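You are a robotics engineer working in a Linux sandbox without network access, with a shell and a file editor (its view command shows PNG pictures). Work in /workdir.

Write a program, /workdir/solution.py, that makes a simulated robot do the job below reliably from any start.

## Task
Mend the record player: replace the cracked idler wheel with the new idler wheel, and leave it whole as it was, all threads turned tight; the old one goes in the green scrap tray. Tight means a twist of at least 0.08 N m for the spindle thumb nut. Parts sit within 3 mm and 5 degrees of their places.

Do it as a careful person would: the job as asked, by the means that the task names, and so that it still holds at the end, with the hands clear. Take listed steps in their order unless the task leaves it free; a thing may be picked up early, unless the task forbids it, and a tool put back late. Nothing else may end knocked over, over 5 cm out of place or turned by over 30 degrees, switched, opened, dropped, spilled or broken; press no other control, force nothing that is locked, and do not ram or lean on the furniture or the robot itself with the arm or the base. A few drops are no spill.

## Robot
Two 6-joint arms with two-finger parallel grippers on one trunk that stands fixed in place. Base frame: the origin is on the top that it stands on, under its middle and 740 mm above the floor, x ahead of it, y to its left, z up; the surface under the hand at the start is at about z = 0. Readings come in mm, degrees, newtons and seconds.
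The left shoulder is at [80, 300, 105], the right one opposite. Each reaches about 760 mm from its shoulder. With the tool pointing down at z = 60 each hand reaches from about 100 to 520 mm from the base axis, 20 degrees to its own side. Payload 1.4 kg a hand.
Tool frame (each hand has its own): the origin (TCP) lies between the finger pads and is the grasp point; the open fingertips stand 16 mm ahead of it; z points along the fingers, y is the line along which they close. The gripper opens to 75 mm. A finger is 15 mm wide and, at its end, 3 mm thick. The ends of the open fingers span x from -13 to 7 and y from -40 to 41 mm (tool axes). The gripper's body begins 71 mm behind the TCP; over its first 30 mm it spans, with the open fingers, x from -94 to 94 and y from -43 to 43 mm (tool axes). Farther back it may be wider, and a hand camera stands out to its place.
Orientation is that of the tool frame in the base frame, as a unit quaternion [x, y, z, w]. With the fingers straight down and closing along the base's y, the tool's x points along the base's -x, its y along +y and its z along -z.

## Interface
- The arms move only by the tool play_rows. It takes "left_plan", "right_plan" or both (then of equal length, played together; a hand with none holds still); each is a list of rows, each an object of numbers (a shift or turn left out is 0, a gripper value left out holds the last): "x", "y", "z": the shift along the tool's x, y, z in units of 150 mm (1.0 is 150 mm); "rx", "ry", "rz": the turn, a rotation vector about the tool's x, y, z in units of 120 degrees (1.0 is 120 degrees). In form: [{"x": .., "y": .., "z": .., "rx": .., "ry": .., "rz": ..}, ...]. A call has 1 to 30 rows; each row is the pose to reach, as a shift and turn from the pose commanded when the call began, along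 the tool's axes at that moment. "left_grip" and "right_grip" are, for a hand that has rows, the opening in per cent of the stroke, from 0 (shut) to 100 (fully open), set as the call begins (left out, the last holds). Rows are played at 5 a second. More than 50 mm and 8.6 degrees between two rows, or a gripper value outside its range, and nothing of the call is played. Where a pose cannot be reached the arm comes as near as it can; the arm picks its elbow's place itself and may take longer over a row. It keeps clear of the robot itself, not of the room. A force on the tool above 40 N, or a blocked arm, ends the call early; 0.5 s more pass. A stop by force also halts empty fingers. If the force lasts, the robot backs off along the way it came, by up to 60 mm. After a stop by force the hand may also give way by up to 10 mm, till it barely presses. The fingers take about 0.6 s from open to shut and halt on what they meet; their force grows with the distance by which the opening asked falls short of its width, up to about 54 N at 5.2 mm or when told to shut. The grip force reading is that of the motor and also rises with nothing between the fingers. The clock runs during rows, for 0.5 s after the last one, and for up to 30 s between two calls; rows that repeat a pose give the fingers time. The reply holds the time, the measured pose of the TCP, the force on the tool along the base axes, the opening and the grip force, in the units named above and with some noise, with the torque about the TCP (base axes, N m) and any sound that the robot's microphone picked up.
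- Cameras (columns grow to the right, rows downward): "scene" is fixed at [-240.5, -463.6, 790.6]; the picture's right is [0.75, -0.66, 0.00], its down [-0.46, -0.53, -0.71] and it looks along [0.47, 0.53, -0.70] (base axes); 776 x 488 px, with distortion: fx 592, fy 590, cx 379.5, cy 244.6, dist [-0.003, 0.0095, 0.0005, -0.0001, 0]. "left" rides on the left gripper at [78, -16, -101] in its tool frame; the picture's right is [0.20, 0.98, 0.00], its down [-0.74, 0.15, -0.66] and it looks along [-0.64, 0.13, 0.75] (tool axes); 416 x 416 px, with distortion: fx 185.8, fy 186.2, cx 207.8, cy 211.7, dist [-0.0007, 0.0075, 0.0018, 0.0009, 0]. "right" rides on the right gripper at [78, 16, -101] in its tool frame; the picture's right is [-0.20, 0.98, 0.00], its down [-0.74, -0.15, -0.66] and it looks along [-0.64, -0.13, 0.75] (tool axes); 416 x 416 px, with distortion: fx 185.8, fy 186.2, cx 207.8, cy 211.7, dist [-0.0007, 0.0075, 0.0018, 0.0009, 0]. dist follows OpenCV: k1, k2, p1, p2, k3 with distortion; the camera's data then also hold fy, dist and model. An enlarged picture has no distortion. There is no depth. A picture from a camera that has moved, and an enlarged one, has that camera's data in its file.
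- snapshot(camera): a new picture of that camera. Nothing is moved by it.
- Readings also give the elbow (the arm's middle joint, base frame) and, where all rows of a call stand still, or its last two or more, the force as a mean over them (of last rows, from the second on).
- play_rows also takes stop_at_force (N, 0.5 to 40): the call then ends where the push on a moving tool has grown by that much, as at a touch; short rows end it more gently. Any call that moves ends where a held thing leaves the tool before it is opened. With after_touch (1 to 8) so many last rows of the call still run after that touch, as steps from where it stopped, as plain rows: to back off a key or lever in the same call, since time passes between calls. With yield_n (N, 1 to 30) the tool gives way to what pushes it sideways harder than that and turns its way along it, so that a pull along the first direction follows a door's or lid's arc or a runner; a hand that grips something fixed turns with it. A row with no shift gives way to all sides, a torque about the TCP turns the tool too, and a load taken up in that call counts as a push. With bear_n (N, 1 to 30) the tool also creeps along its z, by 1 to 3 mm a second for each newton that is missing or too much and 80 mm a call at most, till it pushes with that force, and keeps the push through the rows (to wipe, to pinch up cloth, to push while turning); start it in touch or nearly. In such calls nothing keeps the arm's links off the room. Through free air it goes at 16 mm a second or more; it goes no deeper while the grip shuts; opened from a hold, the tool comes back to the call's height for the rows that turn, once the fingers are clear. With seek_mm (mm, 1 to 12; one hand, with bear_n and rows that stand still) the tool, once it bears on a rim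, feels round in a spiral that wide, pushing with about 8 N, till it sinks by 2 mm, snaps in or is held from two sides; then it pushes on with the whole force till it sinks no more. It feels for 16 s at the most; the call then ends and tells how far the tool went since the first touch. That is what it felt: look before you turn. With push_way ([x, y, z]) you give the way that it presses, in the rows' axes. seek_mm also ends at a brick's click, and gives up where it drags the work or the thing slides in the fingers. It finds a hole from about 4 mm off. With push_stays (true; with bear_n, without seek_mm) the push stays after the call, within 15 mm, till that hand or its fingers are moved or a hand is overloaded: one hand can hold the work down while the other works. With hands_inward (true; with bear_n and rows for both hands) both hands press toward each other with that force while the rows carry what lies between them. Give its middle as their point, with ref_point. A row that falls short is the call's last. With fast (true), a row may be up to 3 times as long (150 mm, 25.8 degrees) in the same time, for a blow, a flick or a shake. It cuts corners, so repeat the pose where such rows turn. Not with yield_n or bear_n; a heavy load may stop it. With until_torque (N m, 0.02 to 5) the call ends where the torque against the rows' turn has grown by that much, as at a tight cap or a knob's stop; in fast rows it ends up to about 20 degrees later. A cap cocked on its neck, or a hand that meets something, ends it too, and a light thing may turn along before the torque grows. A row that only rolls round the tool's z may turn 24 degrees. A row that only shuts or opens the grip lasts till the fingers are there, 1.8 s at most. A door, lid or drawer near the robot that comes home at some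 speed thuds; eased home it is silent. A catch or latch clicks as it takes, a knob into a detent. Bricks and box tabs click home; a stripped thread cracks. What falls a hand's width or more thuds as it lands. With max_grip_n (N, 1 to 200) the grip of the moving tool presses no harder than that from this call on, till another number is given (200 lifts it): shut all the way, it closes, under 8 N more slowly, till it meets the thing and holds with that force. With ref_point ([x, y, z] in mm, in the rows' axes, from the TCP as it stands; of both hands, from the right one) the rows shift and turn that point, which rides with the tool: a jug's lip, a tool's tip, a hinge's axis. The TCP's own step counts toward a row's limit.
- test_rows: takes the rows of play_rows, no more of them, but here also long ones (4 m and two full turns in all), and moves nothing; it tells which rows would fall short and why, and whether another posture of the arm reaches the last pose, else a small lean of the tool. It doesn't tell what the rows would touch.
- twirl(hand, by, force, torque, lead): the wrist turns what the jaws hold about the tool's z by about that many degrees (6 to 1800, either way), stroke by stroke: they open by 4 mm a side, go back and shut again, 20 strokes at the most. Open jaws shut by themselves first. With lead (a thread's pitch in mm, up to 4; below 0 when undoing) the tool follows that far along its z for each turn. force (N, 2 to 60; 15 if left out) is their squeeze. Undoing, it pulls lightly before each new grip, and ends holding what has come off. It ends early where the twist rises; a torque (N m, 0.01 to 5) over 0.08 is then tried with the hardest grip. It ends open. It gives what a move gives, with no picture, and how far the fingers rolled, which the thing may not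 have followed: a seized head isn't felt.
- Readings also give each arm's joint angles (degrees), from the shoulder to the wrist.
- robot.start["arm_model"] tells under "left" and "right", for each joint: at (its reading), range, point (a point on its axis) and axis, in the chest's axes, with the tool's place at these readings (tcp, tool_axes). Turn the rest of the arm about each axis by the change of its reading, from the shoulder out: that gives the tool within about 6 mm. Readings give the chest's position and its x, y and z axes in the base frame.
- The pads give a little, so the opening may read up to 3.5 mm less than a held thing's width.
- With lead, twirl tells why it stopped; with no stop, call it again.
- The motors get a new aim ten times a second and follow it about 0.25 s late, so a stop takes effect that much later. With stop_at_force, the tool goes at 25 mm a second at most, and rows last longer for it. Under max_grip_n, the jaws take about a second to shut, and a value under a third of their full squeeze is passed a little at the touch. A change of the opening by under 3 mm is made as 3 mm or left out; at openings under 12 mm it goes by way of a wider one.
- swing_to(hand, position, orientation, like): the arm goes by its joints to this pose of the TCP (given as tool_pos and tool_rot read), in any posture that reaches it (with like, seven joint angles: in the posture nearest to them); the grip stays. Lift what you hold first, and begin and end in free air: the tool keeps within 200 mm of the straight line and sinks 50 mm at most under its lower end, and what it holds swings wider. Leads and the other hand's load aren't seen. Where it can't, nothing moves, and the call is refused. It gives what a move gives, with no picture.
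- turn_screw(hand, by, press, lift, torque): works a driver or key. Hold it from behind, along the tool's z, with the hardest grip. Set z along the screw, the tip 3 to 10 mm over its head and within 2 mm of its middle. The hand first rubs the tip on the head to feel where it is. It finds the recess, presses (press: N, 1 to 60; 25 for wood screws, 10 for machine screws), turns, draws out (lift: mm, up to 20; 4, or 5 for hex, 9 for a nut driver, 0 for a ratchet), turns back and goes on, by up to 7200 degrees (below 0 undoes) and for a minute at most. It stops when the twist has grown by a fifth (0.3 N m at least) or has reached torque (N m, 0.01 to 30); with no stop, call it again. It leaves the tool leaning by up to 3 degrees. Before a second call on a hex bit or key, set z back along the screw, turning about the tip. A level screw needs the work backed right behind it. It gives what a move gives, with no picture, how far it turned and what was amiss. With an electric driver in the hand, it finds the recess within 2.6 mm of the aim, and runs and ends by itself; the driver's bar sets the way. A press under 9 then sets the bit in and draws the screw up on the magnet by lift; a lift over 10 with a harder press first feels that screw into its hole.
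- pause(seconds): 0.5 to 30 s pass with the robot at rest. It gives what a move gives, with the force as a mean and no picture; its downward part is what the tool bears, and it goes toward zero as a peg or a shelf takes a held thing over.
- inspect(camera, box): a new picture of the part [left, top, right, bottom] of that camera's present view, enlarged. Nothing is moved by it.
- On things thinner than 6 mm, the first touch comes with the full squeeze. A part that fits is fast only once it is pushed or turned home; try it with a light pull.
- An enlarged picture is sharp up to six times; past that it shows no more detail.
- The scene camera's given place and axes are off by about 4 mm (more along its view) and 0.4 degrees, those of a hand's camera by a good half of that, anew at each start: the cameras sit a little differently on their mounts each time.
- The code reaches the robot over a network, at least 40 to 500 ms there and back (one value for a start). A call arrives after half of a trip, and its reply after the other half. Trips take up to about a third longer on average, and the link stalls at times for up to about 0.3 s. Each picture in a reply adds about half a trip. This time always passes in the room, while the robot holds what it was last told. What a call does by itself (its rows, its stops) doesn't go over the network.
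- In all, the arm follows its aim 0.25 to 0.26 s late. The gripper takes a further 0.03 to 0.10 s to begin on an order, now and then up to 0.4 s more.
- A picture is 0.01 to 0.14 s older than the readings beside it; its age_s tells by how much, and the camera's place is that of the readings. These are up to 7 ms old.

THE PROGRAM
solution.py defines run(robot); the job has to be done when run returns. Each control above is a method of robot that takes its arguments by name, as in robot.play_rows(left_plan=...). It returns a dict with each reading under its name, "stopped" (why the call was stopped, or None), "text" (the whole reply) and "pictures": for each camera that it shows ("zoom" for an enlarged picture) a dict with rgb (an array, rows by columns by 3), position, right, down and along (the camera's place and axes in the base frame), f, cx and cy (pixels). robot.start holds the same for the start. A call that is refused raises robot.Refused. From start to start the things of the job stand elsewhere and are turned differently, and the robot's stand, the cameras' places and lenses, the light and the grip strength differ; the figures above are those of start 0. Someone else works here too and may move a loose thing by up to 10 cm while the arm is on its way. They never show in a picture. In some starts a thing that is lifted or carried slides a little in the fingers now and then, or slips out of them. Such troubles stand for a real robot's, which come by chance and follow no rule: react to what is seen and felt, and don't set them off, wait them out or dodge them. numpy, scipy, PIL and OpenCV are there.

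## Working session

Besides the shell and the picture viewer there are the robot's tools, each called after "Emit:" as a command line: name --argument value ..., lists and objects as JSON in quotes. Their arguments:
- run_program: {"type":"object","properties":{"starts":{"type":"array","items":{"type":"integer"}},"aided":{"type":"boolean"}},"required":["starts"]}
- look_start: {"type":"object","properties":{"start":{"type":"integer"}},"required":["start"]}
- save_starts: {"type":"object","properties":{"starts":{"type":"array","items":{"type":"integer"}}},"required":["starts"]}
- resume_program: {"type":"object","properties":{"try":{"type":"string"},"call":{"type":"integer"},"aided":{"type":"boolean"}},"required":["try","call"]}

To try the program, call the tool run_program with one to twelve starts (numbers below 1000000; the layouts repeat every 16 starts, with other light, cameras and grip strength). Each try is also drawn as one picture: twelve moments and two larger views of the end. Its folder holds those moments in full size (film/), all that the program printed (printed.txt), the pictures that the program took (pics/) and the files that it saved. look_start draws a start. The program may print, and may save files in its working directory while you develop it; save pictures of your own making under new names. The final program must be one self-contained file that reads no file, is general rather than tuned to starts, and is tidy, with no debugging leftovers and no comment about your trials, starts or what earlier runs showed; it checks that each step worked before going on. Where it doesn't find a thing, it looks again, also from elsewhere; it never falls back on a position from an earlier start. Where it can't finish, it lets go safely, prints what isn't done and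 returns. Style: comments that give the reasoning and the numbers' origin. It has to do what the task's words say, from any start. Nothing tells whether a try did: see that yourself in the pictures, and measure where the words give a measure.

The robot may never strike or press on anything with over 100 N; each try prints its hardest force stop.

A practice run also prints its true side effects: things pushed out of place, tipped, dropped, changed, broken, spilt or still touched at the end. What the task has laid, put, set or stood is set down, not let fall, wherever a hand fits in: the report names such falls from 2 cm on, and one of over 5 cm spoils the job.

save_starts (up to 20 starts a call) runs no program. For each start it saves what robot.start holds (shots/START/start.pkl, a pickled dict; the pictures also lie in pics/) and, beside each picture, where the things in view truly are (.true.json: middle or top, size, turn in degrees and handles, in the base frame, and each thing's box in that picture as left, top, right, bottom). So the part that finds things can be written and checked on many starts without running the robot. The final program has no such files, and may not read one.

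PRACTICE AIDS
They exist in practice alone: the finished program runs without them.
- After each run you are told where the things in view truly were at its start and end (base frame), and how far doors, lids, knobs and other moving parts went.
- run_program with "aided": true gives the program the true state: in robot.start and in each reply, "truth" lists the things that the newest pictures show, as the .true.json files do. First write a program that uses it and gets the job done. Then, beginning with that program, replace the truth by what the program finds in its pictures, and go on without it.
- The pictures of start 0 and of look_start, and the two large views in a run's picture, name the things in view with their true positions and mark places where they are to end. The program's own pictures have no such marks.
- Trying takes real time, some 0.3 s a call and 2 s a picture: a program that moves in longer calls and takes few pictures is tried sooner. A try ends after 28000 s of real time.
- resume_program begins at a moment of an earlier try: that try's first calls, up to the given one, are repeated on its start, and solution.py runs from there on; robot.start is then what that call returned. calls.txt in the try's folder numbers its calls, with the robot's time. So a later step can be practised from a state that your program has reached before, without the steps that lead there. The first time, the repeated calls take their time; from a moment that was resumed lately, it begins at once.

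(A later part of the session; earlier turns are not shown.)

```bash
cd /workdir && sed -n 760,1230p solution.py
```

```text
GOOD_FIT = 0.6  # a right fit meets 80 to 100 % of the edges in view, a wrong one under half
FREE_FIT = 0.75  # a fit that is left free can meet more by catching on a parallel edge
SLANT_GAIN = 0.17  # so much better fits even a small part that lies flat, once it is free to slant
LOOK_HEIGHT = 155  # of the TCP: the fingers clear the player, and the wrist is still upright
# Places to look from when a thing is not where it was, for each hand.
TOURS = {"left": [(240, 90), (250, 230), (270, 330), (160, 130), (330, 40), (200, -20), (380, 220)],
         "right": [(160, -170), (260, -170), (90, -120), (210, -30), (220, 60), (330, -100), (270, -290)]}
FLAT = [np.eye(4)]
ASLANT = [twist([0, 0, 0, *turn]) for tilt in (15, 30, 45) for turn in ring(tilt, 0, range(0, 360, 30))]


class Bench:
    """Keeps track of the player, its parts and the tray, and looks for them."""

    def __init__(self, robot):
        self.robot = robot
        self.arms = {side: Arm(robot, side) for side in ("left", "right")}
        self.nut, self.platter, self.clip, self.old_wheel, self.new_wheel = self.parts = make_parts()
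        self.player = Thing("record player", 190, self.player_outline,
                            border(DECK_X, DECK_Y, DECK_Z, LIGHT, 12), 5, PLAYER_SOLIDS)
        self.player.pose = frame(x=2000)  # in nobody's way until it is found
        self.player_seen = self.player_missed = False
        for part in self.parts[:4]:
            part.pose, part.mounted = self.on_pin(part, part.seat), True
        self.spindle = Thing("spindle", 8, spindle_outline, [arc(3, 0, -YELLOW, 12)], 1.5, [])
        a, b = TRAY_HALF
        walls = [Solid.box((x - 1, x + 1), (1 - b, b - 1), (1, TRAY_TOP - 1)) for x in (2 - a, a - 2)] + \
                [Solid.box((1 - a, a - 1), (y - 1, y + 1), (1, TRAY_TOP - 1)) for y in (2 - b, b - 2)]
        self.tray = Thing("scrap tray", 66, tray_outline, border((-a, a), (-b, b), 15, GREEN, 10), 9, walls)
        self.tray.freedom = (10, 10, 3, 0.1, 0.1, 10)  # its rim alone tells no slope

    # ---- the model

    def player_outline(self, eye):
        edges = deck_outline(eye)
        for part in (self.platter, self.old_wheel, self.new_wheel):
            if part.mounted:
                place = np.array([*part.pin, part.seat])
                edges += [move_edges(frame(*place), arcs) for arcs in part.outline(eye - place)]
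        return edges

    def on_pin(self, part, height, yaw=0):
        return self.player.pose @ frame(*part.pin, height, yaw - bearing(self.player.pose[:3, 0]))

    def is_over_pin(self, part, pose, within):
        return norm((pose - self.on_pin(part, 0))[:2, 3]) < within

    def is_in_tray(self, part):
        x, y, z = apply(inv(self.tray.pose), part.pose[:3, 3])
        return abs(x) < TRAY_HALF[0] - 10 and abs(y) < TRAY_HALF[1] - 10 and z < TRAY_TOP

    def place_player(self, pose):
        """What is on the player goes along with it."""
        for part in self.parts:
            if part.pose is not None and part.pose[2, 3] > DECK_Z - 10:
                part.pose = pose @ inv(self.player.pose) @ part.pose
        self.player.pose, self.player_seen = pose, True

    def solids(self, but=None):
        return [solid.moved(thing.pose) for thing in (self.player, self.tray, *self.parts)
                if thing.pose is not None and thing is not but for solid in thing.solids]

    def obstacles(self, but=None):
        # The leaflet stands behind the player and behind all that lies about, and leans back by over
        # 30 degrees; that room is left to it.
        foot = max([apply(self.player.pose, PLAYER_SOLIDS[0].corners)[:, 0].max() + 10] +
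                   [part.pose[0, 3] + part.radius + 3 for part in self.parts if part.pose is not None])
        leaflet = Solid([(foot + x, y, z) for x, z in ((0, 0), (155, 270), (300, 0)) for y in (-320, 350)])
        return self.solids(but) + STAND_SOLIDS + [leaflet]

    def blockers(self, arm, view, but=None):
        """All that can hide an edge from a hand's camera, in that camera's frame."""
        in_hand = hand_solids(max(arm.width, arm.part.width) if arm.part else arm.width)
        if arm.part and arm.part is not but:
            in_hand += [solid.moved(arm.hold) for solid in arm.part.solids]
        return [solid.moved(arm.mount) for solid in in_hand] + [solid.moved(view) for solid in self.solids(but)]

    def resting_places(self, thing, places):
        """These places, each at the height of the surface that is there."""
        places = places * [1, 1, 0]
        if not isinstance(thing, Part):
            return places
        if thing is self.platter and thing.mounted:
            return places + [0, 0, thing.seat]
        tops = [(self.player, DECK_X, DECK_Y, DECK_Z)]
        if self.tray.pose is not None:
            tops.append((self.tray, (-TRAY_HALF[0], TRAY_HALF[0]), (-TRAY_HALF[1], TRAY_HALF[1]), TRAY_FLOOR))
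        for support, xs, ys, z in tops:
            x, y, _ = apply(inv(support.pose), places).T
            places[(x > xs[0]) & (x < xs[1]) & (y > ys[0]) & (y < ys[1]), 2] = z
        for part, radius, top in ((self.old_wheel, 20, 8), (self.new_wheel, 20, 8), (self.platter, 78, 26),
                                  (self.platter, 19, 40)):
            if part is not thing and part.pose is not None:
                over = norm(places[:, :2] - part.pose[:2, 3], axis=1) < radius
                places[over, 2] = np.maximum(places[over, 2], part.pose[2, 3] + top)
        return places

    # ---- moving about

    @staticmethod
    def clearance(points, poses, obstacles):
        """How near to any obstacle these points come, which ride with the tool."""
        points = np.vstack([apply(pose, points) for pose in poses])
        # What lies wholly below the hand is what it works on, not something in its way.
        return min((solid.distance(points).min() for solid in obstacles
                    if solid.corners[:, 2].max() > points[:, 2].min() - 2), default=np.inf)

    @staticmethod
    def turns(arm, pose_for):
        """The poses pose_for(yaw) that the wrist can roll to, each with a small cost for that."""
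        outward = arm.outward(pose_for(0))
        return [(abs(roll) / 60, pose_for(outward + roll)) for roll in range(-100, 101, 10)]

    def best_pose(self, arm, choices, opening, but=None):
        """Of these pairs of cost and pose, the pose with the most room for its cost, or None."""
        points, obstacles, ranked = hand_points(opening), self.obstacles(but), []
        for cost, pose in choices:
            room = self.clearance(points, [pose, raised(pose, 25)], obstacles)
            if room > 0:
                ranked.append((cost - min(room, 12), pose))  # more room than 12 mm is no gain
        for margin in (10, 3):  # for what the readings are off by, and what later looks will correct
            for _, pose in sorted(ranked, key=lambda choice: choice[0]):
                above = raised(pose, np.clip(LOOK_HEIGHT - pose[2, 3], 0, 30))
                if arm.reaches(pose) and arm.gets_through([*self.way(arm, above, opening), pose], margin):
                    return pose
        return None

    def way(self, arm, goal, opening):
        """The corners of a way to a pose, no higher than needed, so that a slip is a short fall."""
        start, points = arm.pose, hand_points(max(arm.width, opening))
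        if arm.part:
            underside = [ring(radius, 0, np.linspace(0, 360, int(radius) + 2))
                         for radius in np.arange(arm.part.radius, 0, -5)]
            points = np.vstack([points, apply(arm.hold, np.vstack(underside))])
        # The arm stretches and folds only at bearings that pass the trunk by 15 cm.
        detour = [arm.swung(end, 72) for end in (start, goal)
                  if abs(arm.outward(end)) > 78 and norm((start - goal)[:2, 3]) > 60]
        obstacles = self.obstacles()
        for height in np.r_[np.arange(max(start[2, 3], goal[2, 3]), 170, 8), 172]:
            corners = [raised(pose, height - pose[2, 3]) for pose in (start, *detour, goal)]
            level = corners[:1] + [pose for leg in zip(corners, corners[1:]) for pose in arm.between(*leg, step=12)]
            if self.clearance(points, [raised(pose, -9) for pose in level], obstacles) > 3:
                break
        return [corner for corner in corners if min(norm(arm.gap(corner, end)) for end in (start, goal)) > 1] + [goal]

    def travel(self, arm, goal, opening=None):
        arm.move(*self.way(arm, goal, opening or 0), opening=opening)

    def withdraw(self, but=None):
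        for arm in self.arms.values():
            if arm is not but and norm((arm.pose - arm.home)[:3, 3]) > 40:
                self.travel(arm, arm.home)

    def look_from(self, arm, place):
        """Takes the camera over a place, or as near as is comfortable; False if the arm cannot."""
        foot, place = arm.pivots[0, :2], arm.swung(frame(*place), 76)[:2, 3]
        radius = norm(place - foot)
        place = foot + (place - foot) * np.clip(radius, 175, 410) / radius
        lean = 15 if radius > 340 else 0  # far out, the wrist cannot hold the hand upright
        height = max(LOOK_HEIGHT, SPINDLE_TOP + 12 + arm.hold[2, 3]) if arm.part else LOOK_HEIGHT
        pose = self.best_pose(arm, self.turns(arm, lambda yaw: frame(*place, height) @ hand_frame(yaw, lean)), STROKE)
        if pose is not None:
            self.travel(arm, pose, None if arm.part else STROKE)
        return pose is not None

    # ---- seeing

    def fit_player(self, arm, picture, guess, rough):
        """Refines the player's pose in the camera's frame.  Returns it, and how well it fits."""
        blockers = self.blockers(arm, guess @ inv(self.player.pose))
        spread = (15, 15, 15, 4, 4, 4) if rough else (3, 3, 3, 0.7, 0.7, 0.7)
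        # A wide search can catch on the wrong one of parallel edges, so a narrow one competes.
        fits = [fit(picture, guess, self.player.outline, blockers, spread, reaches)
                for reaches in ((16, 12, 8, 5, 3, 3), (8, 5, 3, 3), (4, 3, 2.5))]
        seen, share = max(fits, key=lambda found: found[1])
        # The platter fits at any yaw, so the deck has to bear the pose out by itself.
        blockers = self.blockers(arm, seen @ inv(self.player.pose))
        deck = fit(picture, seen, deck_outline, blockers, (0.3,) * 3 + (0.1,) * 3, (5,))[1]
        # The leaflet shows the player too, but upright and on the bench there is only the real one.
        pose = inv(arm.view) @ seen
        return seen, min(share, deck) if slope(pose) < 12 and abs(pose[2, 3]) < 35 else 0

    def player_guesses(self, arm, picture):
        """Poses in the camera's frame at which the player may be."""
        below, yaws = arm.pose[:3, 3] * [1, 1, 0], self.attitudes_of(self.player)
        if not self.platter.mounted:
            yield arm.view @ self.player.pose
            yield from (arm.view @ pose for pose, _ in scan(picture, arm.view, self.player, grid(below, 140, 4), yaws))
            return
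        # The round platter is found whatever the yaw, and with it the arm's errors; that leaves only the yaw.
        in_hand = [solid.moved(arm.mount) for solid in hand_solids(arm.width)]
        for hub, _ in scan(picture, arm.view, self.platter, grid(below + [0, 0, self.platter.seat], 160, 4), FLAT):
            seen, share = fit(picture, arm.view @ hub, platter_outline, in_hand, (15, 15, 15, 4, 4, 0.01),
                              (20, 16, 12, 8, 5, 3, 3))
            view = seen @ frame(z=-self.platter.seat)
            if share > 0.5:  # the nut hides a part of the hub
                yield from (view @ pose for pose, _ in scan(picture, view, self.player, np.zeros((1, 3)), yaws))

    def find_player(self, arm):
        """Returns the tool's true pose in the player's frame, from wherever that was found."""
        for place in self.lookouts(self.platter if self.platter.mounted else self.player, arm):
            if self.look_from(arm, place):
                picture = arm.picture()
                seen, share = max((self.fit_player(arm, picture, guess, rough=True)
                                   for guess in self.player_guesses(arm, picture)),
                                  key=lambda found: found[1], default=(None, 0))
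                if share > GOOD_FIT:
                    self.player_missed = False
                    return inv(seen) @ arm.mount
        raise Trouble("the record player is not to be found")

    def survey(self):
        """Finds the player and, from three looks with each hand, tells its place from the arms' errors."""
        looks = []
        self.withdraw()

        def misfit(unknown):
            offsets = dict(zip(self.arms.values(), unknown[3:].reshape(2, 6)))
            gaps = [arm.gap(arm.forward(joints + offsets[arm])[0], frame(*unknown[:2], 0, unknown[2]) @ tool)
                    for arm, joints, tool in looks]
            # A look is good to 1 mm and 0.4 degrees; the joints are off by some 2 degrees.
            return np.r_[np.ravel(gaps / np.array([1] * 3 + [0.4] * 3)), unknown[3:] / 2]

        for side, rolls, lean in (("left", (70, -70), 0), ("right", (-55, 45), 15)):
            arm = self.arms[side]
            for roll in (None, *rolls):
                if roll is None:
                    tool = self.find_player(arm)
                    over = frame(*arm.pose[:2, 3], LOOK_HEIGHT)
                else:
                    self.travel(arm, over @ hand_frame(arm.outward(over) + roll, lean))
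                    seen, share = self.fit_player(arm, arm.picture(), arm.view @ self.player.pose, rough=True)
                    if share <= FREE_FIT:
                        continue
                    tool = inv(seen) @ arm.mount
                looks.append((arm, arm.joints, tool))
                rough = arm.pose @ inv(tool)
                solved = least_squares(misfit, np.r_[rough[:2, 3], bearing(rough[:3, 0]), np.zeros(12)])
                self.place_player(frame(*solved.x[:2], 0, solved.x[2]))
                arm.is_really_at(self.player.pose @ tool)
            self.travel(arm, arm.home)
        if np.abs(solved.fun).max() > 6:
            raise Setback("the record player moved between the looks")
        for arm, offset in zip(self.arms.values(), solved.x[3:].reshape(2, 6)):
            arm.offset = arm.surveyed = offset

    def regain_player(self, arm):
        """Looks for the player anew."""
        tool = self.find_player(arm)
        pose = arm.pose @ inv(tool)
        moved = untwist(inv(self.player.pose) @ pose)
        # Up to 6 mm and 2 degrees may be the arm's own error; beyond that the player was moved.
        if norm(moved[:2]) > 6 or abs(moved[5]) > 2:
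            self.place_player(frame(*pose[:2, 3], 0, bearing(pose[:3, 0])))
        arm.is_really_at(self.player.pose @ tool)

    def look(self, arm):
        """Corrects the arm's pose by the player."""
        picture = arm.picture()
        for rough in (False, True):
            seen, share = self.fit_player(arm, picture, arm.view @ self.player.pose, rough)
            if share > (FREE_FIT if rough else GOOD_FIT):
                return arm.is_really_at(self.player.pose @ inv(seen) @ arm.mount)
        self.player_missed = True
        raise Setback("the record player is not where it was")

    def fit_thing(self, arm, thing, guess, spread, search, turns=FLAT):
        """Fits a thing in an enlarged picture, within `search` mm of a guess.  Its pose, and how well it fits."""
        picture = arm.picture(apply(guess, (0, 0, 5)), thing.radius + search + 4)
        pixel_mm = apply(arm.view, guess[:3, 3])[2] / picture.focal[0]
        blockers = self.blockers(arm, arm.view, but=thing)
        places = grid(guess[:3, 3], search, max(1, thing.gap / 4))
        starts = [guess] + [pose for pose, _ in scan(picture, arm.view, thing, places, [attitude(guess)])[:1]]
        reaches = np.maximum(np.array([3, 2, 1.3, 1, 1]) * max(1, thing.radius / 25) / pixel_mm, 3)
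        # An outline is true to 0.1 mm however large the picture, so enlarging must not outweigh the guess.
        spread = np.multiply(spread, pixel_mm / 0.4)
        seen, share = max((fit(picture, arm.view @ start @ turn, thing.outline, blockers, spread, reaches)
                           for start in starts for turn in turns), key=lambda found: found[1])
        pose = inv(arm.view) @ seen
        return pose, share

    def measure(self, arm, thing, guess, spread, search):
        pose, share = self.fit_thing(arm, thing, guess, spread, search)
        return pose if share > GOOD_FIT else None

    def locate(self, arm, thing, search=12):
        """Measures a resting thing anew.  False if it is not there."""
        on_player = thing.pose[2, 3] > DECK_Z - 10 and not thing.propped
        if on_player:
            self.look(arm)
        spread = (10, 10, 0.2, 0.1, 0.1, 0.01) if on_player else thing.freedom
        pose = self.measure(arm, thing, thing.pose, spread, search)
        if pose is not None:
            # Where it lies flat at a known height, what the picture adds to that is the arm's error.
            thing.pose = pose if thing.propped else frame(*pose[:2, 3], thing.pose[2, 3], bearing(pose[:3, 0]))
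            arm.is_really_at(thing.pose @ inv(pose) @ arm.pose)
        return pose is not None

    def is_on_pin(self, arm, part, heights):
        """Looks for a part on its pin, near each of these heights, and measures how high it sits."""
        self.look(arm)
        for height in heights:
            pose = self.measure(arm, part, self.on_pin(part, height), (part.play, part.play, 5, 0.3, 0.3, 0.01), 1)
            if pose is not None and self.is_over_pin(part, pose, 3) and part.seat - 2 < pose[2, 3] < part.entry:
                part.pose, part.mounted, part.propped = self.on_pin(part, pose[2, 3]), True, False
                return True
        return False

    def find_spindle(self, arm):
        """A look goes mostly by the platter, which has a millimetre of play; the tip itself is exact."""
        self.look(arm)
        pose = self.measure(arm, self.spindle, self.player.pose @ frame(*SPINDLE, SPINDLE_TOP), (3, 3) + (0.01,) * 4, 2)
        if pose is not None:
            self.nut.pin = apply(inv(self.player.pose), pose[:3, 3])[:2]

    def check_hold(self, arm):
        """Measures how the part now lies in the fingers, where it may have slid."""
        part = arm.part
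        pose = self.measure(arm, part, arm.pose @ arm.hold, (1, 1, 1, 1, 1, 0.01), 8)
        if pose is not None:
            arm.hold = inv(arm.pose) @ pose
        return pose is not None

    def scene_guesses(self, thing, arm):
        """Where the fixed camera sees something like it."""
        lens = Picture(self.robot.start["pictures"]["scene"])
        places = grid((220, 0, 0), 400, max(2.5, thing.gap / 2))
        places = arm.nearby(places[(places[:, 0] > -40) & (places[:, 0] < 460)])
        pixels = lens.pixels(apply(inv(lens.pose), places))
        box = np.r_[pixels.min(0).clip(0), np.minimum(pixels.max(0), lens.size)]
        picture = Picture(self.robot.inspect(camera="scene", box=box.tolist())["pictures"]["zoom"])
        found = scan(picture, inv(picture.pose), thing, self.resting_places(thing, places), self.attitudes_of(thing))
        return [pose[:3, 3] for pose, score in found if score > 0.6]

    def attitudes_of(self, thing):
        if thing is self.tray:
            return [frame(yaw=yaw) for yaw in range(0, 180, 15)]
        if thing is self.player:
            yaws = bearing(thing.pose[:3, 0]) + np.arange(-36, 37, 3) if self.player_seen else range(0, 360, 2)
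            return [frame(yaw=yaw) for yaw in yaws]
        return FLAT

    def lookouts(self, thing, arm):
        """Places to look from: where it last was, where the fixed camera has it, then all about."""
        if thing.pose is not None and self.player_seen:
            yield thing.pose[:3, 3]
        yield from self.scene_guesses(thing, arm)
        yield from (np.array([x, y, 0]) for x, y in TOURS[arm.side])

    def sightings(self, arm, thing, place):
        """Poses round a place at which the hand's camera sees something like it."""
        picture, eye = arm.picture(), inv(arm.view)[:3, 3]
        places = self.resting_places(thing, arm.nearby(grid(place, 160, max(1.5, thing.gap / 2))))
        found = scan(picture, arm.view, thing, places, self.attitudes_of(thing))
        yield from (pose for pose, score in found if score > 0.45)
        # A wide part that fell may be propped up on something, at any height along the line of sight.
        for flat, _ in found if thing in (self.platter, self.old_wheel, self.new_wheel) else ():
            places = np.vstack([grid(eye + share * (flat[:3, 3] - eye), thing.radius / 2, thing.gap / 2)
                                for share in (0.7, 0.8, 0.9, 1, 1.1)])
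            aslant = scan(picture, arm.view, thing, places, ASLANT)
            yield from (pose for pose, score in aslant[:1] if score > 0.6)

    def fit_any_way_up(self, arm, part, guess):
        """Lays a small part the way that fits best.  Its pose, and how well it fits."""
        def laid(tilt, turns, freedom):
            part.lay(tilt)
            part.outline = part.outline_as_laid
            return self.fit_thing(arm, part, guess, part.freedom[:3] + freedom, 6, turns)

        (upright, share), (overturned, other) = (laid(tilt, FLAT, (1, 1, 0.01)) for tilt in (0, 180))
        share = max(share, other)
        if share < 1 - SLANT_GAIN:
            middle = frame(z=part.height / 2)
            slants = FLAT + [middle @ twist([0, 0, 0, *turn]) @ inv(middle) for turn in ring(22, 0, range(0, 360, 60))]
            poses, shares = zip(*(laid(tilt, slants, (15, 15, 0.01)) for tilt in (0, 180)))
            if max(shares) - SLANT_GAIN > share:
                (upright, overturned), share = poses, max(shares) - SLANT_GAIN
        # On its side its two ends look much alike, so what is known of that counts first.
        yaws = [frame(yaw=yaw) for yaw in range(0, 360, 30)]
        on_its_side, other = laid(90, [yaw for yaw in yaws if yaw[:3, 0] @ part.top_way >= 0], (1, 1, 20))
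        if other > share:
            return on_its_side, other
        part.lay(180 if share > GOOD_FIT and not self.shows_its_top(arm, part, upright) else 0)
        return overturned if part.tilt else upright, share

    def shows_its_top(self, arm, part, pose):
        """The top is a plain round face.  The clip's underside is wider, and the nut's is rippled."""
        picture, (_, top, height, bore) = arm.picture(apply(pose, (0, 0, 5)), part.radius + 10), part.rims
        seen, share = fit(picture, arm.view @ pose, lambda eye: [arc(top, height, ANY, 72), arc(bore, height, ANY, 24)],
                          self.blockers(arm, arm.view, but=part), (1, 1, 3, 0.5, 0.5, 0.01), (4, 3, 2))
        # The ripples are 18 degrees apart and change the shade by 5 % or more; the grain makes under 2 %.
        samples = picture.pixels(apply(seen, ring(0.92 * top, height, range(0, 360, 9))))
        shade = np.log(picture.colours(samples[None])[0] @ LIGHT + 6)
        return share > 0.5 and np.abs(np.diff(shade, 2)).mean() / 2 < 0.03

    def can_be_at(self, arm, thing, pose):
        if thing is self.tray:  # its floor's edge looks like a rim that is farther off
            return abs(pose[2, 3]) < 12
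        # The spindle's brass boss looks much like the clip, but that place is taken; and an outline
        # that is mostly hidden fits anything.
        return not any(solid.hides(apply(pose, [(0, 0, 5)]), inv(arm.view)[:3, 3]) for solid in self.solids(but=thing))

    def spot(self, arm, thing, place):
        """The pose round a place that fits best in a close look, or None."""
        best, least, tilt = None, GOOD_FIT, 0
        for guess in self.sightings(arm, thing, place):
            if thing.may_have_tumbled:
                pose, share = self.fit_any_way_up(arm, thing, guess)
            else:
                spread = (10, 10, 10, 8, 8, 0.01) if slope(guess) > 1 else thing.freedom
                pose, share = self.fit_thing(arm, thing, guess, spread, 6)
            if share > least and self.can_be_at(arm, thing, pose):
                best, least, tilt = pose, share, thing.tilt
            if least > FREE_FIT:
                break
        if thing.may_have_tumbled:
            thing.lay(tilt)
        return best

    def find(self, arm, thing):
        """Searches for a loose thing until a close look confirms it."""
        for place in self.lookouts(thing, arm):
            pose = self.spot(arm, thing, place) if self.look_from(arm, place) else None
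            if pose is not None:
                flat = frame(*self.resting_places(thing, pose[None, :3, 3])[0], bearing(pose[:3, 0]))
                # The arm's errors stay under 3 degrees and 8 mm.
                thing.propped = thing is not self.tray and (slope(pose) > 3 or abs(pose - flat)[2, 3] > 8)
                thing.pose = pose if thing.propped else flat
                return
        raise Trouble(f"the {thing.name} is not to be found")


# ------------------------------------------------------------------------------ the job

STROKE_ROLL = 100  # the wrist rolls 118 degrees either way; the rest is for its errors
TIGHT = 0.25       # N m: the 0.08 asked for, and what friction and noise add to the reading at most
STROKES = 24       # twice what the thread's six turns take
MAX_LEAN = 38      # from 43 degrees on the hand's body would meet the bench
ATTEMPTS = 8
PARKING = {"left": (240, 270), "right": (160, -130)}  # open bench on each arm's side of the player


class Job(Bench):
    """The steps of the repair.  Each can be begun again from whatever a setback left."""

    # ---- taking and putting down

    @staticmethod
    def grasp_pose(part, hand):
        """The hand, turned as it is, with its pads on the part and its lowest corner at the height for that."""
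        hand = inv(part.pose) @ hand
        lowest = apply(hand, [(x, 0, FINGERTIP) for x in (-6, 7)])[:, 2].min()
        return part.pose @ frame(*-apply(hand, PAD)[:2], part.tips - lowest) @ hand

    def choose_grasp(self, arm, part):
        """Beside the robot or the leaflet there is room only at another lean.  What has failed comes last."""
        choices, tilt = [], attitude(part.pose) @ frame(yaw=-bearing(part.pose[:3, 0]))
        limit = MAX_LEAN if part.tilt else 30
        for lean in np.unique((part.lean + np.arange(-40, 41, 5)).clip(-limit, limit)):
            for cost, pose in self.turns(arm, lambda yaw: self.grasp_pose(part, tilt @ hand_frame(yaw, lean))):
                hold = inv(pose) @ part.pose @ part.posture
                cost += 3 * (lean != part.lean) + abs(lean_of(hold) - part.lean) / 5
                cost += 5 * sum(norm(arm.gap(pose, tried)) < 30 for tried in part.tried)
                cost += 20 * abs(pose[2, 1])  # the hand comes straight down, so both fingers should be level
                if slope(pose) > 179 - MAX_LEAN and abs(hold[1, 2]) < 0.09:  # and the pads go on its rim
                    choices.append((cost, pose))
        return self.best_pose(arm, choices, part.opening, but=part)

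    def close_on(self, arm, part):
        arm.shut(part.squeeze)
```

```bash
cd /workdir && sed -n 1230,1665p solution.py
```

```text
        arm.shut(part.squeeze)
        if not part.width - 4.5 < arm.width < part.width + 2:
            raise Setback(f"the fingers did not close on the {part.name}")

    def confirm(self, arm, thing, search=12):
        if not self.locate(arm, thing, search):
            raise Setback(f"the {thing.name} is not where it was")

    def grip(self, arm, part):
        """Grips a part where it rests, and measures how it is held."""
        if not part.mounted:
            self.find(arm, part)
        hand = self.choose_grasp(arm, part)
        if hand is None:
            raise Setback(f"the {part.name} is out of reach")
        part.tried.append(hand)
        self.travel(arm, raised(hand, 30), part.opening)
        self.confirm(arm, part, search=20)
        arm.move(raised(self.grasp_pose(part, hand), 12), step=10)
        self.confirm(arm, part)
        for _ in range(4):
            arm.approach(self.grasp_pose(part, hand))
            self.confirm(arm, part)
            gap = arm.gap(arm.pose, self.grasp_pose(part, hand))
            if norm(gap[:2]) < 1.5 and abs(gap[2]) < 1.2:
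                break
        if norm(gap[:3]) > 4:
            raise Setback(f"the hand does not get to the {part.name}")
        self.close_on(arm, part)
        part.tried.clear()
        # While it still rests, its height is known, so one picture fixes how it is held.
        self.locate(arm, part, search=6)
        self.take_up(arm, part)

    def take_up(self, arm, part):
        arm.part, arm.hold, arm.trim = part, inv(arm.pose) @ part.pose, np.zeros(6)
        part.pose, part.mounted, part.propped = None, False, False

    def height_of_load(self, arm):
        return (arm.pose @ arm.hold)[2, 3]

    def pick(self, part):
        """Has a part in its hand, lifted clear of its pin.  Returns that arm."""
        arm = self.arms[part.side]
        for _ in range(5):
            if arm.part is not part:
                self.grip(arm, part)
                self.lift(arm)
            if not part.tilt:
                part.may_have_tumbled = False
                return arm
            self.tip_over(arm)
        raise Setback(f"the {part.name} does not come upright")

    def tip_over(self, arm):
        """Puts a tumbled part down with the hand leaning the other way, so that it topples toward upright."""
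        part = arm.part
        own = arm.hold @ part.posture
        lean = np.clip(lean_of(own), -MAX_LEAN, MAX_LEAN)
        part.lay(lean_of(own) - lean)
        middle = (0, 0, part.height / 2)
        arm.hold = frame(*apply(own, middle)) @ inv(hand_frame(0, lean)) @ frame(*-apply(part.posture, middle))
        self.put_aside(arm)
        part.top_way = (part.pose @ part.posture)[:3, 2]

    def pick_squarely(self, part):
        """Fitting needs the usual grip; a part held at another lean is put down in the open and taken anew."""
        arm = self.pick(part)
        if abs(lean_of(arm.hold) - part.lean) > 4:
            self.put_aside(arm)
        return self.pick(part)

    def lift(self, arm):
        part, start, height = arm.part, arm.pose, self.height_of_load(arm)
        on_pin = self.is_over_pin(part, start @ arm.hold, 5) and height > DECK_Z
        rise = max(part.entry + 10 - height if on_pin else 0, min(15, LOOK_HEIGHT - start[2, 3]), 0)
        for extra in (0, 12):  # 10 N more for a clip that sits tight
            arm.move(raised(start, rise + extra), step=5)
            if not on_pin or self.height_of_load(arm) > min(height + rise - 8, part.entry):
                return
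        self.let_go(arm)
        raise Setback(f"the {part.name} does not come off")

    def load_at(self, arm, place, yaw):
        """The tool's pose that has the load upright at a place."""
        heading = bearing(inv(arm.hold)[:3, 1]) - 90
        return frame(*place, yaw - heading) @ inv(arm.hold)

    def bring(self, arm, place, above):
        """Carries the load over a place.  Returns a yaw with room to let go there, or None."""
        arm.offset = arm.surveyed  # what the last look added to that holds only where it was taken
        pose = self.best_pose(arm, self.turns(arm, lambda yaw: self.load_at(arm, place, yaw)), arm.part.width + 12)
        if pose is None:
            return None
        self.travel(arm, raised(pose, above))
        return arm.outward(pose) + arm.roll(pose)

    def press(self, arm, goal, lag):
        """Lowers the hand toward a goal and past it, until it is held `lag` mm behind its command.

        The arm is a spring of about 0.8 N/mm, which tells a touch better than the force readings."""
        depth = lag + 2
        for _ in range(4):
            arm.move(raised(goal, -depth), step=4)
            behind = arm.pose[2, 3] - (goal[2, 3] - depth)
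            if behind > lag:
                return
            depth += lag + 2 - behind
        raise Setback(f"the {arm.part.name} found nothing to rest on")

    def let_go(self, arm):
        part = arm.part
        arm.relax()
        pose = arm.pose @ arm.hold
        arm.open(part.width + 12)
        part.pose = frame(*pose[:3, 3], bearing(pose[:3, 0]))

    def set_down(self, arm, place, yaw):
        part = arm.part
        self.check_hold(arm)
        goal = self.load_at(arm, place, yaw)
        arm.move(raised(goal, 8), step=12)
        self.press(arm, goal, 4.5)
        self.let_go(arm)
        part.pose[2, 3] = place[2]
        arm.move(raised(arm.pose, 30), step=8)

    def put_aside(self, arm, taken=()):
        part = arm.part
        for on_deck in (part is self.clip, False, False, False):
            # The clip waits on the deck, from where it cannot fall far, out of the right hand's way.
            place = apply(self.player.pose, (-35, -40, DECK_Z)) if on_deck else self.free_place(arm, part.radius, taken)
            yaw = self.bring(arm, place + [0, 0, 4 if part.tilt else 0], 20)  # tipped, it lands after the fingertips
            if yaw is not None:
                if on_deck:
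                    self.look(arm)
                return self.set_down(arm, place, yaw)
            taken = [*taken, Solid.drum(5, (0, 40), place)]
        raise Trouble(f"there is no place to put the {part.name} down")

    def free_place(self, arm, radius, taken=()):
        """The roomiest place on the bench before an arm."""
        places = grid((*PARKING[arm.side], 16), 100, 5)
        room = np.min([solid.distance(places) for solid in self.obstacles() + list(taken)], 0) - radius
        # A part may overhang the bench's edge, but its middle keeps well back from it.
        room = np.minimum(room, BENCH_LEFT - 25 - radius / 4 - places[:, 1])
        # Near the arm's foot or the trunk, the hand would meet the robot itself.
        for centre in (arm.pivots[0, :2], (0, 0)):
            room = np.minimum(room, norm(places[:, :2] - centre, axis=1) - 160)
        return places[room.argmax()] * [1, 1, 0]

    # ---- fitting a part on its pin

    def start_on_pin(self, arm, yaw, bite):
        """Gets the load's bore `bite` mm onto its pin."""
        part = arm.part
        # The pins' tips guide it in from 1.5 mm off.  After two misses it tries all round.
        for aside in ((0, 0), (0, 0), (1.2, 0), (-1.2, 0), (0, 1.2), (0, -1.2), (2.2, 0), (-2.2, 0)):
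            def at(height):
                return self.load_at(arm, apply(self.on_pin(part, height, yaw), (*aside, 0)), yaw)

            self.watch_load(arm)
            for _ in range(5):
                arm.approach(at(part.entry + 4))
                self.watch_load(arm)
                gap = arm.gap(arm.pose @ arm.hold, at(part.entry + 4) @ arm.hold)
                if norm(gap[:2]) < 0.8:
                    break
            arm.move(at(part.entry - 8), step=2)
            self.watch_load(arm)
            if self.height_of_load(arm) < part.entry - bite and self.is_over_pin(part, arm.pose @ arm.hold, 2.5):
                return
            arm.move(at(part.entry + 12), step=5)
        raise Setback(f"the {part.name} does not go on")

    def watch_load(self, arm):
        self.look(arm)
        self.check_hold(arm)

    def fit_part(self, arm, part, snaps=False):
        """Puts a part on its pin, presses it home, and looks."""
        seat, arm.heard = self.on_pin(part, part.seat)[:3, 3], ""
        if part.mounted:
            if part.pose[2, 3] < part.seat + 2 and not snaps:
                return
            self.grip(arm, part)
            yaw = arm.outward(arm.pose) + arm.roll(arm.pose)
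        else:
            yaw = self.bring(self.pick_squarely(part), seat, part.entry + 14 - part.seat)
            if yaw is None:
                self.put_aside(arm)
                raise Setback(f"the {part.name} needs another grip")
            self.start_on_pin(arm, yaw, 3.5)
        for lag in (22, 32) if snaps else (5,):  # for the clip some 20 N and, if need be, 28 N
            self.press(arm, self.load_at(arm, seat, yaw), lag)
            if not snaps or "snap" in arm.heard:
                break
        else:  # put down, it is looked at anew: it may be the wrong way up
            self.lift(arm)
            self.put_aside(arm)
            raise Setback(f"the {part.name} does not snap on")
        self.let_go(arm)
        arm.move(raised(arm.pose, 15), step=8)
        if not self.is_on_pin(arm, part, [part.pose[2, 3], part.seat]) or part.pose[2, 3] > part.seat + 2:
            raise Setback(f"the {part.name} is not home")
        part.pose = self.on_pin(part, part.seat)

    # ---- the thumb nut

    def nut_pose(self, roll, rise=0):
        hand = hand_frame(self.arms["left"].outward(self.nut.pose) + roll, 0)
        return raised(self.grasp_pose(self.nut, hand), rise)

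    def see_nut(self, arm):
        if not self.is_on_pin(arm, self.nut, [self.nut.pose[2, 3]]):
            self.nut.mounted = False
            raise Setback("the thumb nut is not on the spindle")

    def grip_nut(self, arm, roll):
        """Rolls the open hand round to one end of a stroke and grips the nut on the spindle."""
        arm.play([arm.aim] + arm.aims_through([self.nut_pose(roll, 7)], turn=24), opening=44, fast=True)
        for _ in range(3):
            arm.approach(self.nut_pose(roll))
            self.see_nut(arm)
            gap = arm.gap(arm.pose, self.nut_pose(roll))
            # Any lower and the fingertips would take the platter's hub with them.
            if norm(gap[:2]) < 2 and -2.5 < gap[2] < 2:
                break
        self.close_on(arm, self.nut)

    def come_to_nut(self, arm, roll):
        self.travel(arm, self.nut_pose(roll, 25), 44)
        self.look(arm)

    def unscrew(self, arm):
        nut = self.nut
        self.come_to_nut(arm, -STROKE_ROLL)
        for _ in range(STROKES):
            self.grip_nut(arm, -STROKE_ROLL)
            hold = inv(arm.pose) @ nut.pose
            arm.play(arm.aims_through([self.nut_pose(STROKE_ROLL, 0.5)], turn=20), fast=True)
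            if nut.pose[2, 3] < nut.seat + 4.3:  # the thread is 6 mm long
                continue
            # A pull of some 10 N: a free nut follows it by 9 mm, one on its thread by what the pads give.
            before = arm.pose
            arm.move(raised(before, 11), step=6)
            if arm.pose[2, 3] - before[2, 3] > 6.5:
                nut.pose = arm.pose @ hold
                self.take_up(arm, nut)
                return self.lift(arm)
            arm.relax()
        raise Trouble("the thumb nut does not come off")

    def start_nut(self, arm):
        nut = self.nut
        # From this high the camera sees the spindle's tip under the nut.
        top = self.on_pin(nut, SPINDLE_TOP + 30)
        yaw = arm.outward(top) + STROKE_ROLL
        self.pick_squarely(nut)
        arm.offset = arm.surveyed
        self.travel(arm, self.load_at(arm, top[:3, 3], yaw))
        self.find_spindle(arm)
        self.start_on_pin(arm, yaw, 1.2)
        nut.pose, nut.mounted, arm.part = self.on_pin(nut, self.height_of_load(arm)), True, None
        arm.relax()

    def stroke(self, arm, feeling):
        """Turns the gripped nut down by one stroke.  Returns after how many degrees it stalled, if it did.

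        On a seated nut the pads slip from knurl to knurl, 45 degrees apart, and bear a twist only on the
        way up each.  So the twist is read at rest after every 18 degrees, and not left to a torque stop."""
        push = (arm.pose - self.nut_pose(STROKE_ROLL))[2, 3] - 3.5  # some 3 N make the thread catch
        aims = arm.aims_through([self.nut_pose(STROKE_ROLL, push), self.nut_pose(-STROKE_ROLL, push)], turn=20)
        for piece in [aims[:2], *([aim] for aim in aims[2:])] if feeling else [aims]:
            stopped = arm.play(piece, fast=True)
            if arm.reply[arm.side + "_wrist_torque"][2] > TIGHT:
                return STROKE_ROLL - arm.roll(arm.pose)
            if stopped:
                break
        return None

    def turn_home(self, arm):
        """Screws the gripped nut down until it stalls, and from a fresh grip stalls again at once."""
        nut, stalled = self.nut, False
        for _ in range(STROKES):
            stall = self.stroke(arm, feeling=stalled or nut.pose[2, 3] < nut.seat + 1.2)
            arm.relax()
            if stalled and stall is not None and stall < 60:
                return True
            stalled = stall is not None
            self.grip_nut(arm, STROKE_ROLL)
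        return False

    # ---- the steps

    def get_ready(self):
        for arm in self.arms.values():
            arm.swing(arm.solve(arm.home, arm.joints))
            arm.open(STROKE)
            arm.calibrate()

    def remove_nut(self, arm):
        if self.nut.mounted:
            self.unscrew(arm)
        for_platter = Solid.drum(self.platter.radius, (0, 40), self.free_place(arm, self.platter.radius))
        self.put_aside(self.pick(self.nut), [for_platter])

    def remove_platter(self, arm):
        self.put_aside(self.pick(self.platter))

    def remove_clip(self, arm):
        self.put_aside(self.pick(self.clip))

    def scrap_old_wheel(self, arm):
        wheel = self.old_wheel
        self.find(arm, self.tray)
        if not wheel.mounted and arm.part is not wheel:
            self.find(arm, wheel)
            if self.is_in_tray(wheel) and self.choose_grasp(arm, wheel) is None:
                return  # it fell into a corner of the tray, where the fingers cannot lay it any better
        yaw = self.bring(self.pick(wheel), apply(self.tray.pose, (0, 0, TRAY_FLOOR)), 40)
        if yaw is None:
            raise Setback("the hand has no room over the scrap tray")
        self.confirm(arm, self.tray, search=25)
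        self.set_down(arm, apply(self.tray.pose, (0, 0, TRAY_FLOOR)), yaw)
        self.confirm(arm, wheel)
        if not self.is_in_tray(wheel):
            raise Setback("the cracked wheel is not in the scrap tray")

    def fit_new_wheel(self, arm):
        self.fit_part(arm, self.new_wheel)

    def fit_clip(self, arm):
        self.fit_part(arm, self.clip, snaps=True)

    def fit_platter(self, arm):
        self.fit_part(arm, self.platter)

    def screw_on(self, arm):
        if self.nut.mounted:
            self.come_to_nut(arm, STROKE_ROLL)
            self.grip_nut(arm, STROKE_ROLL)
        else:
            self.start_nut(arm)
        tight = self.turn_home(arm)
        arm.open(44)
        arm.move(raised(arm.pose, 15), step=8)
        self.see_nut(arm)
        if self.nut.pose[2, 3] > self.nut.seat + 2.5:  # it is cocked, or has not caught the thread
            self.unscrew(arm)
            self.put_aside(arm)
            raise Setback("the thumb nut does not go home")
        if not tight:
            raise Trouble("the thumb nut does not come tight")

    # ---- seeing it through

    def back_off(self, arm):
        """Frees a hand from whatever it is at, keeping its load if it still has one."""
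        arm.recover()
        if arm.part:
            arm.shut(arm.part.squeeze)
            self.lift(arm)
        else:
            if arm.width > 5:  # it may be shut on something
                arm.open(min(arm.width + 12, STROKE))
            arm.move(raised(arm.pose, np.clip(LOOK_HEIGHT - arm.pose[2, 3], 0, 35)), step=8)
        arm.recover()
        arm.offset = arm.surveyed

    def take_stock(self, arm):
        """After a setback: a part that got loose has either slid down its pin or lies about."""
        loose = [part for part in self.parts if part.pose is not None and not part.mounted]
        at_pin = [part for part in loose if self.is_over_pin(part, part.pose, 12)]
        for part in loose:
            part.pose = frame(*self.resting_places(part, part.pose[None, :3, 3])[0])
            if isinstance(part, SmallPart):
                part.may_have_tumbled, part.top_way = True, np.zeros(3)
                part.lay(0)
        if at_pin or self.player_missed:
            self.regain_player(arm)
        for part in at_pin:
            self.is_on_pin(arm, part, part.seat + np.array([0, 3, 6]))

    def persist(self, step, arm):
        """Does a step with one arm, or with both if that is None, and repeats it after a setback."""
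        for attempt in range(ATTEMPTS):
            try:
                if arm is None:
                    return step()
                if attempt:
                    self.back_off(arm)
                    self.take_stock(arm)
                self.withdraw(but=arm)
                return step(arm)
            except (Setback, self.robot.Refused) as setback:
                reason = setback
        raise Trouble(reason)

    def give_up(self, arm):
        """Puts down what the hand holds and takes it out of the way."""
        for _ in range(3):
            try:
                self.back_off(arm)
                if arm.part:
                    self.put_aside(arm)
                return self.travel(arm, arm.home)
            except (Setback, Trouble, self.robot.Refused) as trouble:
                print(f"The {arm.side} hand is not clear yet: {trouble}.")

    def mend(self):
        left, right = self.arms.values()
        steps = [("get the hands ready", self.get_ready, None),
                 ("find the record player", self.survey, None),
                 ("take the thumb nut off", self.remove_nut, left),
                 ("take the platter off", self.remove_platter, left),
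                 ("take the idler clip off", self.remove_clip, left),
                 ("put the cracked wheel into the scrap tray", self.scrap_old_wheel, right),
                 ("fit the new wheel", self.fit_new_wheel, right),
                 ("fit the idler clip", self.fit_clip, left),
                 ("fit the platter", self.fit_platter, left),
                 ("screw the thumb nut tight", self.screw_on, left),
                 ("take the hands clear", self.withdraw, None)]
        for done, (_, step, arm) in enumerate(steps):
            try:
                self.persist(step, arm)
            except Trouble as trouble:
                print(f"Stopped, since {trouble}.  Not done: {'; '.join(name for name, _, _ in steps[done:])}.")
                for hand in [arm] if arm else [left, right]:
                    self.give_up(hand)
                return
        print("The record player is mended.")


def run(robot):
    Job(robot).mend()
```

```bash
cd /workdir; cat dev/wrap.py; ls dev runs | tr '\n' ' ' | cut -c1-3500
```

```text
# ---------------------------------------------------------------- development wrapper
import pickle, traceback, copy
np.set_printoptions(precision=2, suppress=True, linewidth=250)
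_D = dict(n=0, t=0, calls=[], fits=[], f=None)
def LOG(*a, pic=None, **k):
    if _D['f'] is None: _D['f'] = open('log.txt', 'w')
    print('%d %.0fs' % (_D['n'], _D['t']), *a, file=_D['f'], flush=True)
    if pic is not None: _D['fits'].append(dict(call=_D['n'], tag=a[0].strip(), **k))
def _state(job):
    return dict(arms={s: {k: (v.name if k == 'part' and v else v) for k, v in a.__dict__.items() if k not in ('robot', 'lens')} for s, a in job.arms.items()},
                things={t.name: {k: v for k, v in t.__dict__.items() if k not in ('outline', 'solids', 'marks') and k in ('pose', 'mounted', 'pin', 'may_have_tumbled')} for t in (job.player, job.tray, *job.parts)},
                job={k: v for k, v in job.__dict__.items() if isinstance(v, (int, float, bool, np.ndarray))})
def CHECKPOINT(job, tag):
    LOG('=== CHECKPOINT', tag)
    _D.setdefault('cp', {})[_D['n']] = (tag, copy.deepcopy(_state(job)))
class _Robot:
    def __init__(s, r, start): s.r = r; s.start = start; s.Refused = r.Refused
    def __getattr__(s, name):
        def call(**k):
            o = getattr(s.r, name)(**k); _D['n'] += 1; _D['t'] = o.get('time_s', _D['t']); _D['calls'].append((name, k, o))
            odd = [l for l in o['text'].split('\n') if l.strip() and not l.startswith(('left_', 'right_', 'chest', 'time_s', 'left joints', 'right joints'))] if name not in ('inspect', 'test_rows') else []
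            if odd: LOG('!!', name, odd)
            return o
        return call
_run = run
def run(robot):
    try:
        if RESUME is None:
            _D['calls'].append(('start', {}, robot.start)); _run(_Robot(robot, robot.start))
        else:
            old = pickle.load(open('/workdir/runs/%s/log.pkl' % RESUME[0], 'rb')); n = RESUME[1]
            _D['n'] = n; _D['calls'] = old['calls'][:n + 1]; _D['cp'] = {k: v for k, v in old['cp'].items() if k <= n}
            job = Job(_Robot(robot, old['calls'][0][2])); tag, st = old['cp'][n]
            things = {t.name: t for t in (job.player, job.tray, *job.parts)}
            for k, v in st['things'].items(): things[k].__dict__.update({a.replace('seated', 'mounted'): b for a, b in v.items()})
            for k, v in st['arms'].items(): job.arms[k].__dict__.update(v); job.arms[k].part = things.get(v['part'])
            job.__dict__.update(st['job'])
            EXPERIMENT(job, tag)
    except Exception:
        LOG(traceback.format_exc()); print(traceback.format_exc()[-200:])
    finally:
        pickle.dump({k: v for k, v in _D.items() if k != 'f'}, open('log.pkl', 'wb'))
FIRST=[0]
def EXPERIMENT(job, tag): FIRST[0]=tag; job.mend()
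dev: b.sh ba.py crop.py ct.py e1.py e2.py e3.py e4.py e5.py e6.py e7.py e8.py e9.py final_022.py fk_test.py fo.py g1.py g10.py g11.py g2.py g3.py g4.py g5.py g6.py g7.py g8.py g9.py hd.py inj.sh kin0.py lg.sh lib0.py mk.sh mkset.py mont.py rp.py set.pkl st.sh sub.py t1.py t10.py t11.py t12.py t13.py t14.py t15.py t16.py t17.py t2.py t20.py t21.py t22.py t23.py t24.py t25.py t26.py t27.py t3.py t4.py t5.py t6.py t7.py t8.py t9.py t_a.py t_cls.py t_cls2.py t_crisp.py t_even.py t_tum.py vis0.py wrap.py x1.py x10.py x10b.py x11.py x12.py x2.py x3.py x4.py x5.py x6.py x7.py x8.py x9.py zm.py  runs: 002_start0 003_start0 004_start0 004_start15 004_start9 005_start0 006_start0 006_start1 006_start2 006_start4 006_start5 006_start6 006_start7 006_start9 007_start0 008_start0 009_start0 010_start0 011_start0 012_start0 013_start0 013_start2 013_start9 014_start0 014_start2 014_start9 015_start9 016_start9 017_start0 017_start2 017_start4 017_start9 018_start0 018_start2 018_start4 018_start9 019_start0 019_start1 019_start2 019_start3 019_start5 019_start6 019_start7 019_start9 020_start2 020_start4 020_start6 020_start7 021_start0 022_start17 022_start2 022_start20 022_start24 022_start26 022_start27 022_start28 022_start29 022_start30 022_start31 022_start6 022_start7 023_start17 023_start24 023_start28 023_start31 024_start17 024_start24 024_start28 024_start31 024_start33 024_start38 025_start33 025_start34 025_start35 025_start36 025_start37 025_start39 025_start40 025_start41 025_start42 025_start43 025_start44 025_start45 026_start43 026_start48 026_start49 026_start50 026_start51 026_start52 026_start60 026_start63 027_start36 027_start40 027_start51 027_start60 028_start64 028_start65 028_start66 028_start67 028_start70 028_start71 028_start73 028_start78 029_start100 029_start101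 029_start102 029_start103 029_start104 029_start105 029_start107 029_start108 029_start109 029_start110 029_start111 029_start112 030_start113 030_start114 030_start115 030_start116 030_start117 030_start118 030_start119 030_start120 030_start121 030_start123 030_start124 030_start125 031_start116 032_start116 033_start116 034_start116 035_start116 036_start64 036_start66 036_start67 036_start71 036_start73 036_start78 037_start116 038_start116 039_start116 040_start117 041_start119 042_start119 043_start118 044_start126 044_start127 044_start128 044_start129 044_start130 044_start131 044_start132 044_start133 044_start134 044_start135 044_start136 044_start137 045_start139 045_start140 045_start141 045_start142 045_start143 045_start144 045_start145 045_start146 045_start147 045_start148 045_start149 045_start150 
```

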